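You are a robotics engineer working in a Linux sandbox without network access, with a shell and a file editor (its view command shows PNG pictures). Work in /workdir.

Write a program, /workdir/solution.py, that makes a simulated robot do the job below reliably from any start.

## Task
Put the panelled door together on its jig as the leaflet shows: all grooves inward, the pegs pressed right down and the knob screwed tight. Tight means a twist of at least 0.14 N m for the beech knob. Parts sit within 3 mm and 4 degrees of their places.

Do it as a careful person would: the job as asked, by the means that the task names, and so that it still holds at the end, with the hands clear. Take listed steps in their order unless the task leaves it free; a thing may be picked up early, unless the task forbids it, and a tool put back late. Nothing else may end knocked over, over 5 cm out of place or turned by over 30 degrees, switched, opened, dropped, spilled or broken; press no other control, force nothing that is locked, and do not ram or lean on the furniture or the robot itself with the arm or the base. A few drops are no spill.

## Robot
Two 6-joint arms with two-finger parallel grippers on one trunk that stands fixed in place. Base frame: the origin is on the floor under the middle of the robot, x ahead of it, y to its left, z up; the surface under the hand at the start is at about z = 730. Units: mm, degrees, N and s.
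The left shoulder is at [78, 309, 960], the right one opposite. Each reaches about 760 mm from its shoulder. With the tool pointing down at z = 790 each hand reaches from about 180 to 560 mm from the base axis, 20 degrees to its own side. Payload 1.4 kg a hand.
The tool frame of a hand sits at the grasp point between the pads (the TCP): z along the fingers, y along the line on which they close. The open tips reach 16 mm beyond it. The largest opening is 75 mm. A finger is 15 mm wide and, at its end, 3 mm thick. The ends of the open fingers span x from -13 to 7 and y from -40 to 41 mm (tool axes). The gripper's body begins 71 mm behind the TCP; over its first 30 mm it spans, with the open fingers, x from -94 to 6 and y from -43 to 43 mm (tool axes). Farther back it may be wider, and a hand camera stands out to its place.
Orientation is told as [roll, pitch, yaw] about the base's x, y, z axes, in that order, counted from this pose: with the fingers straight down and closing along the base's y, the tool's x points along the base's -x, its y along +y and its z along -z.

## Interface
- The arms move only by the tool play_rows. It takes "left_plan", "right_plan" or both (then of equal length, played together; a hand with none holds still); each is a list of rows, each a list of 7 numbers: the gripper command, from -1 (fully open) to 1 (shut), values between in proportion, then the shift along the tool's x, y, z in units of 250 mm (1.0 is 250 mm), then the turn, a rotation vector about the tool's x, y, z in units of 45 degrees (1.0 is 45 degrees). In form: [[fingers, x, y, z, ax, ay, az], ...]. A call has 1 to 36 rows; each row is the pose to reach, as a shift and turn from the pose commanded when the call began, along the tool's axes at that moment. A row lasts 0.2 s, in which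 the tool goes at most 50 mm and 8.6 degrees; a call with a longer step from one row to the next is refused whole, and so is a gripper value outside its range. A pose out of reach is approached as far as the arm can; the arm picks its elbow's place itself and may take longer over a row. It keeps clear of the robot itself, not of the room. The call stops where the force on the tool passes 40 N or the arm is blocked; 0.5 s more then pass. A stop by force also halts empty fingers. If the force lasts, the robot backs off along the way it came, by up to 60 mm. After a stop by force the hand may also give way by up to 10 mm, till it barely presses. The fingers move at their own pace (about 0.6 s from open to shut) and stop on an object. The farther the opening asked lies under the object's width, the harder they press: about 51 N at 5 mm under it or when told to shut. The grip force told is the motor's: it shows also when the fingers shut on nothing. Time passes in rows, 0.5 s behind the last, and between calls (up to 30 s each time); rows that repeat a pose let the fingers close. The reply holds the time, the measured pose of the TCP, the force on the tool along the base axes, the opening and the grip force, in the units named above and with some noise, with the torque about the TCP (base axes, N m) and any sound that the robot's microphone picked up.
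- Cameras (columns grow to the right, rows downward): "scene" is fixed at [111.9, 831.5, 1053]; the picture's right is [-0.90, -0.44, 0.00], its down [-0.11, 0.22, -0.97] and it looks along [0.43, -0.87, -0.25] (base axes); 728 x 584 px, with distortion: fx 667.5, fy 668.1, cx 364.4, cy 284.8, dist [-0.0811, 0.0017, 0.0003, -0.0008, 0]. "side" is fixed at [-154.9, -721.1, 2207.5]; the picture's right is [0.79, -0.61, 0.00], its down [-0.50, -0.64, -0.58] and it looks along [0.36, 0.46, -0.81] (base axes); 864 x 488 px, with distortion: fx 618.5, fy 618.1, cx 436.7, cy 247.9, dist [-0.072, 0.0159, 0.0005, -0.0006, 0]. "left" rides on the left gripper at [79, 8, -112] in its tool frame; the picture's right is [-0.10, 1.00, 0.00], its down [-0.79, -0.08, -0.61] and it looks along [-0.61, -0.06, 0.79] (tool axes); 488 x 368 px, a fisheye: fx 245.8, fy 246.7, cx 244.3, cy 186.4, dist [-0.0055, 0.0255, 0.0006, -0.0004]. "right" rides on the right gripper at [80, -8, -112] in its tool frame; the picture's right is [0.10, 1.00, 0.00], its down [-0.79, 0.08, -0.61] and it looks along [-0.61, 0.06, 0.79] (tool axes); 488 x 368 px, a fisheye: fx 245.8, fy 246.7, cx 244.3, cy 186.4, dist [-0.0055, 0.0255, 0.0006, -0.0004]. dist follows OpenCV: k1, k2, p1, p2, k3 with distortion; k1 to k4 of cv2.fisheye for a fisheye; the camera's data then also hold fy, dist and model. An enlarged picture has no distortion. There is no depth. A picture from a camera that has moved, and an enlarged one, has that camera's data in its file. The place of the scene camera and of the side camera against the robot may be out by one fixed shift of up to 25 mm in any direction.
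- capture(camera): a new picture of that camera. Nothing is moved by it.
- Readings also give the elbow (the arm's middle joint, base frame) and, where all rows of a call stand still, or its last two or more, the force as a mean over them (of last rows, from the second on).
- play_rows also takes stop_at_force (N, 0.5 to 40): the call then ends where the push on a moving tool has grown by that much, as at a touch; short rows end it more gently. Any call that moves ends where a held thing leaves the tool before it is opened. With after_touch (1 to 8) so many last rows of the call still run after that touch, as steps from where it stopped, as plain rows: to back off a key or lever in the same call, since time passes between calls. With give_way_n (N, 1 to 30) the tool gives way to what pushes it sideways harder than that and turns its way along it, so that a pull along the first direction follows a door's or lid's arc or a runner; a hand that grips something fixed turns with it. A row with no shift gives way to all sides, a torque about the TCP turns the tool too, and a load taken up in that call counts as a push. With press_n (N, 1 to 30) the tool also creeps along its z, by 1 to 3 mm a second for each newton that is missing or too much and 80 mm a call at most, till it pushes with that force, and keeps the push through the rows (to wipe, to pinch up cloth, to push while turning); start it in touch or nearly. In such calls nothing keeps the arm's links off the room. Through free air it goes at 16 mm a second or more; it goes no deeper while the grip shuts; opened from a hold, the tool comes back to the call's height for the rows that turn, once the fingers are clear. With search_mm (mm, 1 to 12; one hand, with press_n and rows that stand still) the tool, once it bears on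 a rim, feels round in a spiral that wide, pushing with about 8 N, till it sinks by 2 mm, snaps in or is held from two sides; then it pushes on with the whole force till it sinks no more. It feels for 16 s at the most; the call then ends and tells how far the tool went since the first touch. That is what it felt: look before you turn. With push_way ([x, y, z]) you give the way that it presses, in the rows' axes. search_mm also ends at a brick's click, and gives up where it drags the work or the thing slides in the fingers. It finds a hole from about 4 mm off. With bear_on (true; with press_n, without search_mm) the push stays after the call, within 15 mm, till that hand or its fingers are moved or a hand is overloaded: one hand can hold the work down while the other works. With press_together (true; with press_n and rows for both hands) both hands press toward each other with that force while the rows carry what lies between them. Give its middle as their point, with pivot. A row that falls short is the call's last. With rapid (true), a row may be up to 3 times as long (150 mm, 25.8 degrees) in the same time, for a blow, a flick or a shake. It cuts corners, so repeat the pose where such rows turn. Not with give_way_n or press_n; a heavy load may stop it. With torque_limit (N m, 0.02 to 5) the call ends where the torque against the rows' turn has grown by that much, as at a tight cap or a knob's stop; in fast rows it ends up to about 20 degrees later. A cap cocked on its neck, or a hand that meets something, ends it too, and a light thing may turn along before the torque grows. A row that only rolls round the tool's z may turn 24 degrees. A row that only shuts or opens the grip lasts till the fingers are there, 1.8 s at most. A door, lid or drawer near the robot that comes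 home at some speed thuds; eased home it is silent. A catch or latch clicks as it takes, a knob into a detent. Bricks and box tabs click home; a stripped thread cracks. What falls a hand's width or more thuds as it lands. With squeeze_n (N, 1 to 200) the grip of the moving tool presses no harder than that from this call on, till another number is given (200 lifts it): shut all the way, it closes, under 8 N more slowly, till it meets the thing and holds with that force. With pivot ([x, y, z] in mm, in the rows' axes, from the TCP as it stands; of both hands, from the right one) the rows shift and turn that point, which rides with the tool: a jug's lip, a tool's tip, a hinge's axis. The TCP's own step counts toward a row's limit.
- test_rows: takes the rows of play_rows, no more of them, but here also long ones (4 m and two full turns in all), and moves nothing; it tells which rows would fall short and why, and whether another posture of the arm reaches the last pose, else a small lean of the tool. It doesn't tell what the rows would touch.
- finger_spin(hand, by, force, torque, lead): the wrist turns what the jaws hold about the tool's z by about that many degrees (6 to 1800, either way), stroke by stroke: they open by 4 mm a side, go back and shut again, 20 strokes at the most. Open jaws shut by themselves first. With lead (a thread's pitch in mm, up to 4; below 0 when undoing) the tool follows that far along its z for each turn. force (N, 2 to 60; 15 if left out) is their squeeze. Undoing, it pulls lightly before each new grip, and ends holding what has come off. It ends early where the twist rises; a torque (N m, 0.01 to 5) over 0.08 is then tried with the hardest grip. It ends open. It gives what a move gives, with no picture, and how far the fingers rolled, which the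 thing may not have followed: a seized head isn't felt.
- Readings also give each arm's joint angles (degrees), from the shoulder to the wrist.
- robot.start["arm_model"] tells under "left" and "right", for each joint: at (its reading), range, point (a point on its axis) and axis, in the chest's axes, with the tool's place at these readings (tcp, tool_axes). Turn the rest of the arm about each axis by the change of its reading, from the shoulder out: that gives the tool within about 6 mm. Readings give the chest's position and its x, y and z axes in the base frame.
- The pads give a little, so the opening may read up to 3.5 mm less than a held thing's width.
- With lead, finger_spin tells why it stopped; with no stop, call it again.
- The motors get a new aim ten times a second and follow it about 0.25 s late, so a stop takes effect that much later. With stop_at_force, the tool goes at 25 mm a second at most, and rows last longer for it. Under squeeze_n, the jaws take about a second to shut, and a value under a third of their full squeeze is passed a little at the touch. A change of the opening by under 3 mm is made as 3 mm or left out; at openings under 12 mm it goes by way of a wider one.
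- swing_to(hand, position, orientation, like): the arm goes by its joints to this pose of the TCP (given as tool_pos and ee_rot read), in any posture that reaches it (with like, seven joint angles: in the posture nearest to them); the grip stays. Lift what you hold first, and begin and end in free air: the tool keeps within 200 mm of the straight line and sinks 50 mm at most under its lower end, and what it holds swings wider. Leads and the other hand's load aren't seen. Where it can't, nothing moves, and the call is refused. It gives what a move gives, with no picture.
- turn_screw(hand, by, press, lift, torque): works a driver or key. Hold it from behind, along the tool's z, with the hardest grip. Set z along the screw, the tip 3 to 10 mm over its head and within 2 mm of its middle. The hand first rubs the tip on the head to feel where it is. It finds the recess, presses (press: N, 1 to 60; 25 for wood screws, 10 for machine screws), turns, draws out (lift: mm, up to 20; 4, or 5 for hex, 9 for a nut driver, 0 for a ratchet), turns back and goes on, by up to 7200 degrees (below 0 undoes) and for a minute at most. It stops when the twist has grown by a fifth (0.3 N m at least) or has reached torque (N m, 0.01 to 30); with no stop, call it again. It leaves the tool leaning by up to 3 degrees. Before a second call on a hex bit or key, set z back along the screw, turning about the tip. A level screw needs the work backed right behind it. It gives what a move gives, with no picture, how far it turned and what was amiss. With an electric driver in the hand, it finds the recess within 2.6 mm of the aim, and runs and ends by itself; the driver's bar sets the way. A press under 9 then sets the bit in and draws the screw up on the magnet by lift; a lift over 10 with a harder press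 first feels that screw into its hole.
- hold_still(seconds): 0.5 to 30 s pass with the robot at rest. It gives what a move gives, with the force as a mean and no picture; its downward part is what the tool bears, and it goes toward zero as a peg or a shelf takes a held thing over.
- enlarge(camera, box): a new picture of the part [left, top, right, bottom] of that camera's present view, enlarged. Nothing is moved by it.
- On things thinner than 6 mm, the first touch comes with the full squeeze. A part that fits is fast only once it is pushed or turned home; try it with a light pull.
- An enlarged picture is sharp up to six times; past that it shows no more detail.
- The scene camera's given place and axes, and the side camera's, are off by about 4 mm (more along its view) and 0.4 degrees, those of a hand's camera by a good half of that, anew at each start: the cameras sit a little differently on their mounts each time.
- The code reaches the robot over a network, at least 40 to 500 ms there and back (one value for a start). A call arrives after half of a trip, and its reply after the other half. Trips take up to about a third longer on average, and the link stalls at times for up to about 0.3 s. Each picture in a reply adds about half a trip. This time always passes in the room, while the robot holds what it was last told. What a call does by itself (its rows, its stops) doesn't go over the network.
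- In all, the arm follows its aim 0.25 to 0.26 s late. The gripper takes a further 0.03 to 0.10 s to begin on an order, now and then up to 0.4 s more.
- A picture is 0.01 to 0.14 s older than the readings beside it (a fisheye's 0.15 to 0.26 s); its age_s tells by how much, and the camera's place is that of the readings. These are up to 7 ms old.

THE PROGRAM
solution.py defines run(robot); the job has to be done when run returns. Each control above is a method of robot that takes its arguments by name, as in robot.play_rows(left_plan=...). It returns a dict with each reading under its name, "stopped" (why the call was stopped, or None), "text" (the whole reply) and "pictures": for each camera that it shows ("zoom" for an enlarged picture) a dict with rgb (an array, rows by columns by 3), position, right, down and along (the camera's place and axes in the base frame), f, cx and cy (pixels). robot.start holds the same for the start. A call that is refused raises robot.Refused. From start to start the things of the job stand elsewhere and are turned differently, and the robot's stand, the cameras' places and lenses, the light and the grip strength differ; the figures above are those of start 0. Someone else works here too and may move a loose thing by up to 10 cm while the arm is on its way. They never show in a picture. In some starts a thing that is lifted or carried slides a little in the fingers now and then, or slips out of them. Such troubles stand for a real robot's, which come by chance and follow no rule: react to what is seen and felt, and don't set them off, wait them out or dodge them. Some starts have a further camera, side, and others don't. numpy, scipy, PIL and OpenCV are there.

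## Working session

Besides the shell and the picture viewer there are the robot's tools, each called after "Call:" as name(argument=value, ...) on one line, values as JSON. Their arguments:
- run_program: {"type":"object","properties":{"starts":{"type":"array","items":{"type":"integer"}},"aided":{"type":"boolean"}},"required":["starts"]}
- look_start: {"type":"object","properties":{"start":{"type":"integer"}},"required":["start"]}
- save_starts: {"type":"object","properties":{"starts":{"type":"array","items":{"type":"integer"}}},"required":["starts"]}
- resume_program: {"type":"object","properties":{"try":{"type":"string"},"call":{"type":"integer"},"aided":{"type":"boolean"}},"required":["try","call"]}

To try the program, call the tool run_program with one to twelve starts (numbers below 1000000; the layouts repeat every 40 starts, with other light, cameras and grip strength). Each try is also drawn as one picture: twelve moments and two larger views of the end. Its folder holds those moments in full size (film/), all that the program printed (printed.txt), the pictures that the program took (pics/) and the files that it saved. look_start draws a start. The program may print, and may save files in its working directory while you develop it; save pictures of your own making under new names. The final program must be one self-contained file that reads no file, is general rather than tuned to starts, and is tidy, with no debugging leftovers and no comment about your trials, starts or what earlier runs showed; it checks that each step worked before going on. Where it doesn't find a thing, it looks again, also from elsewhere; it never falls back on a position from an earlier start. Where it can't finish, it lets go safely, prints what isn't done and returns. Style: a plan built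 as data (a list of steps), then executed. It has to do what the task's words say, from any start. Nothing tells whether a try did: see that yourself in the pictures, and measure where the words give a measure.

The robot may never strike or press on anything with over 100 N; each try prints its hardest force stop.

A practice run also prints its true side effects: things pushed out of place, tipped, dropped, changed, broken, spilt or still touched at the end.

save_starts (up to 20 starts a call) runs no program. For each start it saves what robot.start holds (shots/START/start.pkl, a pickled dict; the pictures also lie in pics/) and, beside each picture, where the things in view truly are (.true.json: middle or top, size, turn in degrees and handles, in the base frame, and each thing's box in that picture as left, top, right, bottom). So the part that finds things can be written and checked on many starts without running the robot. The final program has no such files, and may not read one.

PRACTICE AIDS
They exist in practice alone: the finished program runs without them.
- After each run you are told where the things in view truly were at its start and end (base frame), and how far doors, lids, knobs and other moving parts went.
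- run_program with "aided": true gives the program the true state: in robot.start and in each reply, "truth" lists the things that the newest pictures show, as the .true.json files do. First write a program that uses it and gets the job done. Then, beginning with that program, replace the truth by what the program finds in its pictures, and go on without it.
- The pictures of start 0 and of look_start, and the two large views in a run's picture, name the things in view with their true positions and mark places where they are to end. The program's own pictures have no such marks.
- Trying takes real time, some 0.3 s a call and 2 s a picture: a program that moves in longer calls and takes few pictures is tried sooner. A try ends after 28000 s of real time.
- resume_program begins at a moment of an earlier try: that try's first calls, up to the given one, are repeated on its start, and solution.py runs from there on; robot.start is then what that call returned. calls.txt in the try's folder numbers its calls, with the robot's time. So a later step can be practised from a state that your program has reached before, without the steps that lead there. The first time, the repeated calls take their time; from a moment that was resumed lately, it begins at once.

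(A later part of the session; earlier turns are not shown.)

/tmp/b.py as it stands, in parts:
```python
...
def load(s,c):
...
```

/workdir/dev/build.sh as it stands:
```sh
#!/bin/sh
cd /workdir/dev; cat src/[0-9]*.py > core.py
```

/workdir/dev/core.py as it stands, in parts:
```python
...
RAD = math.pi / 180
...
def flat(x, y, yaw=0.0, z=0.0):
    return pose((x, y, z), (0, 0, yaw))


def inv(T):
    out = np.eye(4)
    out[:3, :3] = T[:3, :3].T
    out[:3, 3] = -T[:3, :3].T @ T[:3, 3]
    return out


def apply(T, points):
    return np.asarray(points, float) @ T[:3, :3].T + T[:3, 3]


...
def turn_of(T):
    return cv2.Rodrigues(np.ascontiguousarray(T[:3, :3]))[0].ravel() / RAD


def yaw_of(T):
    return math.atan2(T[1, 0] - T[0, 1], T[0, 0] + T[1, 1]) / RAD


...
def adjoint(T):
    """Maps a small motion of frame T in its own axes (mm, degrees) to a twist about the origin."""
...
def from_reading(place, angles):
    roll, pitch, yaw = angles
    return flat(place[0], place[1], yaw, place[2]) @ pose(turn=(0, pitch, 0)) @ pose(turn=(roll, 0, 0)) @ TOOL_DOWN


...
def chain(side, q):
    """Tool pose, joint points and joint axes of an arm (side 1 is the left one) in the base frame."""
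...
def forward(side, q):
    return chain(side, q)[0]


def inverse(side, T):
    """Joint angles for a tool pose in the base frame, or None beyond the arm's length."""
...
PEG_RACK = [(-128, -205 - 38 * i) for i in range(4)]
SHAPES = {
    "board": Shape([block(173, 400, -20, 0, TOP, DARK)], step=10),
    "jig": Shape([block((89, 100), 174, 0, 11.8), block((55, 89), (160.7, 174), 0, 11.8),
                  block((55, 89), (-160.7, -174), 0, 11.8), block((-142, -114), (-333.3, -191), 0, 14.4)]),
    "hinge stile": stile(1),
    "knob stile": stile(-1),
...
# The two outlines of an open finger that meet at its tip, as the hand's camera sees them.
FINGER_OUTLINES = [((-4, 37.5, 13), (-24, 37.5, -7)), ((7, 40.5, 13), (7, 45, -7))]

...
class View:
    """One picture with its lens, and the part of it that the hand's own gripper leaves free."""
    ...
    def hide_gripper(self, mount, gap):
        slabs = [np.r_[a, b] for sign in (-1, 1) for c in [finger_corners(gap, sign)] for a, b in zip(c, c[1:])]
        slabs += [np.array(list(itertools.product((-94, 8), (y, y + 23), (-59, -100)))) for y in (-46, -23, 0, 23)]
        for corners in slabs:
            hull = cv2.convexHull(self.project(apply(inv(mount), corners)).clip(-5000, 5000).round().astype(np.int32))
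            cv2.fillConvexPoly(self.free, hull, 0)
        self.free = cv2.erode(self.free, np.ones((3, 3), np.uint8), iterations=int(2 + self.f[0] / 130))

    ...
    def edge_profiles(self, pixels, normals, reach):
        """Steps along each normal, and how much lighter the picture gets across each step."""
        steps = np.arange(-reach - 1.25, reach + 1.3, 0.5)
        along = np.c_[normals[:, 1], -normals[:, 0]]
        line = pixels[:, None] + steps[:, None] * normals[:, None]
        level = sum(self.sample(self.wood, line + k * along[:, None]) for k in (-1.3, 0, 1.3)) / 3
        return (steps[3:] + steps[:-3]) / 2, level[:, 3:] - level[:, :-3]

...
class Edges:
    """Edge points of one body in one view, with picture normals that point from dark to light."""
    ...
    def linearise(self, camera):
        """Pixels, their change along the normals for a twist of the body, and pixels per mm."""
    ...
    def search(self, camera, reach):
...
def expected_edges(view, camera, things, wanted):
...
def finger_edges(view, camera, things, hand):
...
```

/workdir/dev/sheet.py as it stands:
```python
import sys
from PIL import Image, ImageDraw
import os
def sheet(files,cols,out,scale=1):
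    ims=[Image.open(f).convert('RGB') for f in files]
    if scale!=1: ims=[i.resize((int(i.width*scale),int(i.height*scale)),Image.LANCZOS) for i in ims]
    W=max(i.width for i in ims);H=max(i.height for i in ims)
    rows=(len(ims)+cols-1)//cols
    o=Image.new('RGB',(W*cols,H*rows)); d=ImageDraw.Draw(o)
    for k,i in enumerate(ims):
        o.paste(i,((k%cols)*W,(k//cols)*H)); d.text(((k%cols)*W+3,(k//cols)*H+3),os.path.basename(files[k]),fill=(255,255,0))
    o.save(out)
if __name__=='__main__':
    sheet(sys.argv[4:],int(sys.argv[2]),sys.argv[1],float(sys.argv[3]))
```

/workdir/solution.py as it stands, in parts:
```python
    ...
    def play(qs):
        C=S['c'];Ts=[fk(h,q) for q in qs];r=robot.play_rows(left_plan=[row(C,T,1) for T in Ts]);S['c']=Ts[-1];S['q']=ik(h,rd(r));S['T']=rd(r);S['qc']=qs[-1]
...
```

```bash
cd /workdir/dev/src; python3 - <<'E'
import re
s=open('2_shapes.py').read()
s=s.replace("[((-4, 37.5, 13), (-24, 37.5, -7)), ((7, 40.5, 13), (7, 45, -7))]","[((-7, 37.3, 10), (-24, 37.9, -7)), ((7, 40, 13), (7, 43.1, -4))]")
open('2_shapes.py','w').write(s)
E
cat > 4_filter.py <<'E'

# ------------------------------------------------------------------ what is known of the world

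LYING = (1, 1, 0, 0, 0, 1)    # how a thing that lies flat can move
JOINT_TYPICAL = np.array([10, 30, 85, 65, 90, 0], float)
# Spread of each joint's error in degrees: offset, gain, sag, slow drift and play.
JOINT_ERRORS = np.array([[2.2] * 6, [0.5] * 6, [0, 0.6, 0.6, 0.6, 0.3, 0], [0.12] * 6, [0.04, 0.04, 0.04, 0.08, 0.08, 0.1]])


class Frame:
    """A pose that the filter estimates."""

    def __init__(self, T):
        self.T, self.index = T, None

    def shift(self, d):
        self.T = self.T @ pose(d[:3], d[3:])


class Thing(Frame):
    """A part or a fixture. While a hand holds it, T is its pose in that hand's tool frame."""

    def __init__(self, kind, T):
        super().__init__(T)
        self.kind, self.shape = kind, SHAPES[kind]
        self.hand = self.goal = None
        self.fixed = self.lost = False

    def pose(self):
        return self.T if self.hand is None else self.hand.pose() @ self.T

    def jacobian(self, size):
        A = np.zeros((6, size)) if self.hand is None else self.hand.jacobian(size)
        A[:, self.index] += adjoint(self.pose())
        return A


class ArmModel:
    """Where an arm's tool and camera truly are, given its joint readings."""

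    def __init__(self, world, side, tool, camera):
        self.world, self.side = world, side
        self.shoulder = pose((60, 300 * side, 960))
        self.given_mount = inv(tool) @ camera
        self.root = world.add(Frame(self.shoulder), [1.2] * 3 + [0.15] * 3)
        self.mount = world.add(Frame(self.given_mount), [2.0] * 3 + [0.25] * 3)
        self.errors, self.index = np.zeros_like(JOINT_ERRORS), None
        world.add(self, JOINT_ERRORS.ravel())
        self.q, self.gap, self.tool = inverse(side, tool), 75.0, None

    def shift(self, d):
        self.errors = self.errors + d.reshape(-1, 6)
        self.tool = None

    def basis(self, q):
        T, points, axes = chain(self.side, q)
        lever = np.cross(apply(T, (-44, 0, -110)) - points, (0, 0, -1))
        sag = (lever * axes).sum(1) / 300 - (0, 1.2, 0.8, 0, 0, 0)
        return np.array([np.ones(6), (q - JOINT_TYPICAL) / 100, sag, np.ones(6), np.ones(6)])

    def stand(self):
        return self.world.base.T @ self.root.T @ inv(self.shoulder)

    def joint_errors(self, q):
        return (self.errors * self.basis(q)).sum(0)

    def pose_at(self, q):
        return self.stand() @ forward(self.side, q + self.joint_errors(q))

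    def pose(self):
        if self.tool is None:
            self.tool = self.pose_at(self.q)
        return self.tool

    def camera(self):
        return self.pose() @ self.mount.T

    def joints_for(self, T):
        """The joint readings at which the tool is truly at T, or None."""
        q = inverse(self.side, inv(self.stand()) @ T)
        return None if q is None else q - self.joint_errors(q - self.errors[0])

    def jacobian(self, size):
        A, stand, basis = np.zeros((6, size)), self.stand(), self.basis(self.q)
        _, points, axes = chain(self.side, self.q + (self.errors * basis).sum(0))
        axes = axes @ stand[:3, :3].T * RAD
        twists = np.c_[np.cross(apply(stand, points), axes), axes].T
        A[:, self.index] = np.tile(twists, len(basis)) * basis.ravel()
        A[:, self.world.base.index] = adjoint(self.world.base.T)
        A[:, self.root.index] = adjoint(self.world.base.T @ self.root.T)
        return A

    def camera_jacobian(self, size):
        A = self.jacobian(size)
        A[:, self.mount.index] += adjoint(self.camera())
        return A

    def set_reading(self, tool):
        q = inverse(self.side, tool)
        if q is not None:
            travel = np.abs(q - self.q).sum()
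            for row, length in ((3, 80.0), (4, 1.0)):
                keep = math.exp(-travel / length)
                self.errors[row] *= keep
                self.world.blur(self.index[6 * row:6 * row + 6], JOINT_ERRORS[row] * math.sqrt(1 - keep ** 2), keep)
            self.q, self.tool = q, None


class World:
    """A Kalman filter over the robot's stand, the arms' errors and the poses of all things."""

    def __init__(self):
        self.blocks, self.things, self.P = [], [], np.zeros((0, 0))
        self.random = np.random.default_rng(0)
        self.base = self.add(Frame(np.eye(4)), [15, 15, 3, 0.05, 0.05, 1.5])
        self.board, self.jig = self.add_thing("board", np.eye(4), 0), self.add_thing("jig", np.eye(4), 0)
        self.board.fixed = self.jig.fixed = True

    def add(self, item, sigma):
        size, sigma = len(self.P), np.asarray(sigma, float)
        item.index = np.arange(size, size + len(sigma))
        self.P = np.pad(self.P, (0, len(sigma)))
        self.P[item.index, item.index] = sigma ** 2
        self.blocks.append(item)
        return item

    def add_thing(self, kind, T, sigma):
        self.things.append(self.add(Thing(kind, T), np.multiply(sigma, LYING)))
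        return self.things[-1]

    def blur(self, index, sigma, keep=1.0):
        self.P[index] *= keep
        self.P[:, index] *= keep
        self.P[index, index] += np.asarray(sigma, float) ** 2

    def put(self, thing, T, sigma, hand=None):
        """Start a thing's estimate afresh at T."""
        thing.hand, thing.lost = hand, False
        thing.T = T if hand is None else inv(hand.pose()) @ T
        self.blur(thing.index, sigma, 0.0)

    def disturb(self, thing, mm):
        """A lying thing may have been pushed by about this much."""
        self.blur(thing.index, np.multiply((mm, mm, 0, 0, 0, min(mm * 100 / thing.shape.length, 2 * mm)), LYING))

    def shift(self, d):
        for item in self.blocks:
            item.shift(d[item.index])

    def known(self):
        return [thing for thing in self.things if not thing.lost]

    def align(self, arm, edges, A, P):
        """Search widely for the twist A x that lays these edges on the picture; give x and what is left of P."""
        camera = arm.camera()
        spread = A @ P @ A.T + 1e-12 * np.eye(6)
        root = np.linalg.cholesky(spread)
        lines = [e.linearise(camera) for e in edges]
        J = np.concatenate([line[1] for line in lines]) @ root
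        width = np.percentile(np.linalg.norm(J, axis=1), 80)
        if width < 0.7:
            return np.zeros(len(P)), P
        reach = round(min(3.5 * width + 2, 45))
        rise = np.concatenate([e.view.edge_profiles(line[0], e.normals, reach)[1] for e, line in zip(edges, lines)])
        rise = (rise / max(np.percentile(rise.max(1), 60), 5)).clip(0, 1) ** 2
        keep = self.random.permutation(len(J))[:350]
        J, rise, best = J[keep], rise[keep], np.zeros((1, 6))
        for jitter in (1.1, 0.5, 0.25, 0.12, 0.06, 0.03):
            blur = max(0.4 * jitter * width, 0.6)
            wide = cv2.dilate(rise, np.ones((1, 2 * int(2 * blur) + 1), np.uint8))
            wide = np.pad(cv2.GaussianBlur(wide, (0, 1), 2 * blur), ((0, 0), (1, 1)))
            trials = np.r_[best, best[np.arange(1500) % len(best)] + jitter * self.random.normal(size=(1500, 6))]
            column = (2 * (trials @ J.T + reach) + 1.5).clip(0, wide.shape[1] - 1).astype(int)
            score = wide[np.arange(len(J)), column].sum(1) * 40 / (len(J) + 20) - 0.25 * (trials ** 2).sum(1)
            best = trials[np.argsort(-score)[:40]]
        gain = P @ A.T @ np.linalg.inv(spread)
        return gain @ root @ best[0], P - gain @ A @ P

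    def normal_equations(self, arm, edges, scale):
        """Information and gradient of the robust edge fit."""
        size, camera = len(self.P), arm.camera()
        eye, H, b = arm.camera_jacobian(size), np.zeros((size, size)), np.zeros(size)
        for e in edges:
            px, J, per_mm = e.linearise(camera)
            miss = (px * e.normals).sum(1) - e.found
            noise = np.hypot(0.3, 0.25 * per_mm)
            weight = (e.strength / e.view.contrast).clip(0, 1) ** 2 / (1 + (miss / (scale * noise)) ** 2) ** 2
            weight *= np.where(e.sharp, 1, 0.4) / noise ** 2 / (2 + len(miss) / 25)
            A = e.body.jacobian(size) - eye
            H += A.T @ (J.T @ (J * weight[:, None])) @ A
            b += A.T @ (J.T @ (weight * miss))
        return H, b

    def fit(self, arm, views):
        """Take in one look of an arm's camera. Gives, for each thing, its points in sight and how well they fit."""
        size, things, wide = len(self.P), self.known(), views[0]
        for view in views:
            view.free[:] = 1
            view.hide_gripper(arm.mount.T, arm.gap)

        def gather(view, wanted):
            fingers = finger_edges(view, arm.camera(), things, arm) if arm.gap > 74 else []
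            return expected_edges(view, arm.camera(), things, wanted), fingers

        total, P = np.zeros(size), self.P
        edges, fingers = gather(wide, things)
        edges = [Edges(wide, e.body, e.points[e.sharp], e.normals[e.sharp], e.sharp[e.sharp]) for e in edges if e.sharp.any()]
        groups = [([e for e in edges if e.body.hand is None], self.board)] + [([e], e.body) for e in fingers + edges]
        for group, body in groups:
            if sum(len(e.points) for e in group) >= 8:
                step, P = self.align(arm, group, body.jacobian(size) - arm.camera_jacobian(size), P)
                self.shift(step)
                total += step
        H = np.zeros((size, size))
        for used, reach, scales in ((views[:1], 4, (6, 4, 3)), (views, 3, (4, 3, 2.5)), (views, 2, (2.5, 2.5))):
            edges = [e for view in used for e in sum(gather(view, things), [])]
            for e in edges:
                e.search(arm.camera(), round(max(reach, 0.6 * reach * e.view.f[0] / wide.f[0])))
            for view in used:
                view.contrast = max(8, 0.5 * np.percentile(np.concatenate([[0]] + [e.strength for e in edges if e.view is view]), 70))
            for scale in scales:
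                H, b = self.normal_equations(arm, edges, scale)
                step = self.P @ np.linalg.solve(np.eye(size) + H @ self.P, H @ total - b) - total
                self.shift(step)
                total += step
        P = self.P @ np.linalg.inv(np.eye(size) + H @ self.P)
        self.P = (P + P.T) / 2
        self.edges = edges
        return {thing: agreement([e for e in edges if e.body is thing], arm.camera()) for thing in things}


def agreement(edges, camera):
    """How many outline points are in sight, and the share that fits, of all and of the worse direction."""
    good, lengthwise = [np.zeros(0, bool)], [np.zeros(0, bool)]
    for e in edges:
        px, J, per_mm = e.linearise(camera)
        fits = (np.abs((px * e.normals).sum(1) - e.found) < 0.6 + 0.7 * per_mm) & (e.strength > 0.5 * e.view.contrast)
        across = J[:, :3] @ e.body.pose()[:3, :2]
        good.append(fits[e.sharp])
        lengthwise.append((np.abs(across[:, 0]) > np.abs(across[:, 1]))[e.sharp])
    good, lengthwise = np.concatenate(good), np.concatenate(lengthwise)
    shares = [good[mask].mean() for mask in (lengthwise, ~lengthwise) if mask.sum() >= 6]
    return len(good), good.mean() if len(good) else 0.0, min(shares, default=1.0)

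E
cd /workdir; dev/build.sh; cat > dev/dbg.py <<'E'
import numpy as np, cv2
from PIL import Image
import core
def overlay(world,arm,views,k=1.5):
    out=[]
    for v in views:
        im=cv2.resize(v.rgb,None,fx=k,fy=k,interpolation=cv2.INTER_CUBIC)
        for e in world.edges:
            if e.view is not v: continue
            px,J,pm=e.linearise(arm.camera());r=(px*e.normals).sum(1)-e.found
            for p,a,s,m in zip(px,r,e.strength,pm):
                q=np.round((p+.5)*k-.5).astype(int);ok=abs(a)<.4+.4*m and s>.5*v.contrast
                im[max(q[1],0):q[1]+2,max(q[0],0):q[0]+2]=(0,255,0) if ok else (255,0,0)
        out.append(im)
    H=max(i.shape[0] for i in out)
    return np.hstack([np.pad(i,((0,H-i.shape[0]),(0,0),(0,0))) for i in out])
def save(im,f): Image.fromarray(im).save(f)
LAYOUT=[('hinge stile',69,0,90),('knob stile',147,0,90),('end rail',62,222,0),('end rail',62,362,0),('middle rail',62,292,0),('long muntin',-76,290,90),('short muntin',-138,270,90),('long panel',128,-285,90),('long panel',41,-285,90),('short panel',-48,-232,90),('short panel',-48,-349,90),('knob',-128,-372,0)]
E
cat > /tmp/t3.py <<'E'
import sys;sys.path.insert(0,'/workdir/dev')
from core import *
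import pickle,dbg,time
np.set_printoptions(precision=2,suppress=True,linewidth=170)
st=pickle.load(open('shots/1/start.pkl','rb'));log=pickle.load(open('runs/006_start1/log.pkl','rb'))
W=World();W.base.T=flat(-385+12,-105-9,0,-750)
A={h:ArmModel(W,s,from_reading(st[h+'_tool_pos'],st[h+'_ee_rot']),View(st['pictures'][h]).given) for h,s in(('left',1),('right',-1))}
rng=np.random.default_rng(1)
for k,x,y,a in dbg.LAYOUT: W.add_thing(k,flat(x+rng.normal()*1.5,y+rng.normal()*1.5,a+rng.normal()),2)
for x,y in PEG_RACK: W.add_thing('peg',flat(x,y,0,2),1)
for e in log:
    a=A[e['hand']];views=[View(p) for p in e['pics']];a.set_reading(views[0].given@inv(a.given_mount));T0=a.pose();t=time.time()
    sd=np.sqrt(np.diag((lambda J:J@W.P@J.T)(np.linalg.inv(adjoint(T0))@a.jacobian(len(W.P)))))
    sc=W.fit(a,views);D=inv(T0)@a.pose()
    print(e['tag'],f'{time.time()-t:.1f}s',D[:3,3],turn_of(D),'sd',sd[:3],' '.join(f"{''.join(w[0] for w in k.kind.split())}:{v[0]}/{v[1]:.2f}/{v[2]:.1f}" for k,v in sc.items() if v[0]>15))
    dbg.save(dbg.overlay(W,a,views),f"/tmp/f_{e['tag']}.png")
for t in W.things: print(t.kind,t.T[:3,3],round(yaw_of(t.T),2))
for a in A.values(): print(a.errors,(inv(a.given_mount)@a.mount.T)[:3,3],a.mount.T[:3,3]-a.given_mount[:3,3])
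print(inv(W.base.T)[:3,3],turn_of(W.base.T))
E
OMP_NUM_THREADS=1 python3 /tmp/t3.py
```

```text
a 0.4s [11.26 11.99  0.39] [ 0.43 -2.23 -2.67] sd [23.09 25.21 16.97] b:68/1.00/1.0 j:102/0.80/0.1 hs:40/0.95/0.9 ks:49/0.73/0.7 er:180/0.85/0.8 er:168/0.80/0.7 mr:195/0.99/1.0
b 0.3s [ 0.15  1.9  -0.21] [0.03 0.01 0.19] sd [2.73 2.9  2.23] b:45/0.67/0.1 hs:125/0.56/0.5 ks:60/0.30/0.2 er:67/0.64/0.5 er:73/0.63/0.5 mr:144/0.97/0.9 lm:173/0.92/0.9 sm:102/0.97/1.0
c 0.3s [ 0.12 -0.23 -0.1 ] [-0.03 -0.04 -0.05] sd [1.21 1.29 1.36] b:49/0.96/0.9 j:67/0.84/0.0 hs:21/0.90/0.9 ks:84/0.20/0.1 er:126/0.68/0.6 er:136/0.76/0.7 mr:192/1.00/1.0
d 0.3s [ 0.76  0.08 -0.06] [-0.    0.01  0.25] sd [1.19 1.18 1.16] b:54/0.89/0.9 er:235/0.99/1.0 er:77/0.34/0.2 mr:163/0.87/0.8 lm:99/0.79/0.8 sm:45/0.09/0.0
e 0.3s [-0.58 -1.73 -0.03] [ 0.01 -0.03 -0.03] sd [1.19 1.29 1.21] b:63/0.86/0.8 j:51/0.57/0.1 hs:33/0.76/0.7 er:129/0.55/0.5 er:246/0.97/1.0 mr:160/0.76/0.7 lm:120/0.85/0.8 sm:41/0.24/0.1
f 0.3s [-1.1  -0.53 -0.33] [-0.22 -0.02  0.31] sd [1.05 1.51 1.12] b:60/0.73/0.7 ks:17/0.35/0.2 er:114/0.63/0.5 er:171/0.96/0.9 mr:84/0.88/0.9 lm:195/0.03/0.0 sm:84/0.89/0.6
g 0.3s [ 1.34 -0.52  0.03] [-0.28 -0.02 -0.01] sd [1.26 1.41 1.18] b:41/1.00/1.0 j:171/0.98/1.0 hs:93/0.76/0.8 ks:176/0.37/0.2 er:118/0.96/1.0 er:96/0.61/0.5 mr:97/0.64/0.6 lp:23/1.00/1.0
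h 0.3s [-0.36  1.28 -0.24] [-0.2   0.25 -0.06] sd [2.08 1.21 0.88] b:16/0.94/0.9 j:43/0.88/0.8 hs:170/0.59/0.5 ks:36/0.94/0.9 er:111/0.83/0.8 er:17/0.12/0.1 mr:66/0.44/0.3 lm:30/0.03/0.0
i 0.3s [0.3  0.13 0.19] [-0.1  -0.03  0.2 ] sd [1.4  1.21 0.68] j:22/0.91/0.9 hs:175/0.52/0.5 er:67/0.37/0.3 lp:27/1.00/1.0
j 0.3s [-1.32 -1.7  -0.05] [0.17 0.04 0.14] sd [1.2  1.12 1.21] b:41/0.68/0.7 j:129/0.91/0.0 hs:134/0.49/0.4 ks:79/0.49/0.3 er:123/0.98/1.0 lm:31/0.00/0.0 sm:20/0.50/0.5
l 0.3s [-0.36  0.75 -0.22] [-0.   -0.18 -0.08] sd [0.98 0.94 0.97] b:55/0.76/0.6 j:102/0.89/0.5 hs:39/0.72/0.7 er:90/0.86/0.8 er:66/0.94/0.9 mr:114/1.00/1.0 lm:62/0.03/0.0
m 0.3s [-4.61 -6.61  1.23] [ 2.07 -1.75  0.31] sd [22.83 19.95 13.71] b:25/1.00/1.0 j:38/0.92/0.8 hs:172/0.36/0.4 ks:36/0.92/0.9 lp:66/1.00/1.0 sp:65/0.97/0.9
o 0.3s [-0.76  0.92 -0.2 ] [ 0.04 -0.3   0.23] sd [2.81 4.15 2.32] b:59/0.98/1.0 j:68/1.00/1.0 hs:18/0.17/0.1 ks:65/0.54/0.3 lp:118/0.99/1.0 lp:120/0.97/1.0
p 0.3s [-0.28 -0.23  0.01] [ 0.08 -0.07  0.04] sd [1.43 1.01 1.48] b:36/0.78/0.3 j:126/1.00/1.0 hs:82/0.38/0.4 ks:61/0.20/0.1 lp:37/0.97/1.0 lp:94/1.00/1.0 sp:78/1.00/1.0 sp:76/1.00/1.0 k:40/1.00/1.0 p:23/1.00/1.0 p:43/0.93/0.9 p:44/0.91/0.9 p:21/1.00/1.0
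q 0.3s [-0.38 -0.19  0.16] [ 0.05 -0.16 -0.02] sd [1.01 0.84 0.79] b:21/0.76/0.4 j:97/0.90/0.6 hs:95/0.77/0.8 ks:48/0.17/0.1 lp:55/0.98/1.0 sp:114/1.00/1.0 sp:43/1.00/1.0 k:34/0.85/0.8 p:58/0.83/0.8 p:25/1.00/1.0 p:30/1.00/1.0 p:22/1.00/1.0
r 0.3s [-0.59  0.71  0.26] [ 0.01  0.16 -0.17] sd [1.09 1.14 1.  ] b:36/0.31/0.3 j:118/0.97/0.8 ks:37/0.62/0.4 lp:66/1.00/1.0 lp:79/0.97/1.0 sp:124/0.95/0.9 sp:47/0.96/0.9 p:32/1.00/1.0 p:37/1.00/1.0 p:23/1.00/1.0 p:23/1.00/1.0
s 0.3s [-0.56  0.44 -0.42] [-0.18 -0.12 -0.02] sd [1.03 1.8  1.29] b:60/0.53/0.1 j:45/0.98/1.0 lp:16/1.00/1.0 lp:92/1.00/1.0 sp:40/0.97/1.0 sp:51/0.98/1.0 k:90/0.89/0.8 p:60/0.92/0.9 p:54/0.98/1.0
t 0.3s [-1.22  0.1   0.18] [-0.31 -0.2   0.14] sd [1.18 0.78 0.72] b:79/0.52/0.1 j:101/1.00/1.0 hs:63/0.63/0.6 lp:17/0.88/0.9 sp:43/0.98/1.0 sp:140/0.98/0.9 k:110/0.95/0.9 p:17/1.00/1.0 p:28/1.00/1.0 p:62/0.97/0.9 p:57/1.00/1.0
board [0. 0. 0.] 0.0
jig [0. 0. 0.] 0.0
hinge stile [71.85  0.07  0.  ] 91.2
knob stile [147.02  -0.06   0.  ] 89.93
end rail [ 61.98 222.11  -0.  ] 0.01
end rail [ 62.   362.38   0.  ] -0.0
middle rail [ 62.1  292.21   0.  ] -0.03
long muntin [-76.14 290.16   0.  ] 90.04
short muntin [-138.23  270.12    0.  ] 90.0
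long panel [ 128.03 -285.51   -0.  ] 90.05
long panel [  41.08 -285.27    0.  ] 89.98
short panel [ -48.01 -232.21    0.  ] 90.01
short panel [ -48.12 -349.17    0.  ] 89.93
knob [-127.93 -372.66    0.  ] 0.36
peg [-128.12 -204.97    2.  ] 0.01
peg [-128.06 -243.      2.  ] -0.02
peg [-127.82 -281.29    2.  ] -0.02
peg [-127.97 -319.31    2.  ] 0.02
[[ 0.24 -0.5   0.63 -2.29 -0.85  2.21]
 [ 0.12  0.19 -0.03 -0.55  0.21 -0.19]
 [ 0.    0.54 -0.25  0.29 -0.02  0.  ]
 [-0.06 -0.02 -0.01 -0.04 -0.03 -0.02]
 [-0.01 -0.   -0.   -0.02 -0.01 -0.01]] [ 1.55  1.59 -2.23] [-0.04  1.56 -2.74]
[[-0.05 -0.14  0.03 -0.38  2.84  0.24]
 [ 0.15  0.03  0.05 -0.32 -0.1  -0.33]
 [ 0.    0.14 -0.01  0.37  0.01  0.  ]
 [-0.13 -0.01 -0.02 -0.13 -0.12 -0.04]
 [-0.02  0.   -0.   -0.06 -0.06 -0.03]] [-1.73 -0.77 -0.21] [ 0.57 -1.8   0.31]
[390.51  99.5  750.63] [-0.01 -0.03  0.5 ]
```

```bash
cd /tmp; python3 /workdir/dev/sheet.py o.png 1 1.0 f_g.png f_d.png
```

```text
(no output)
```

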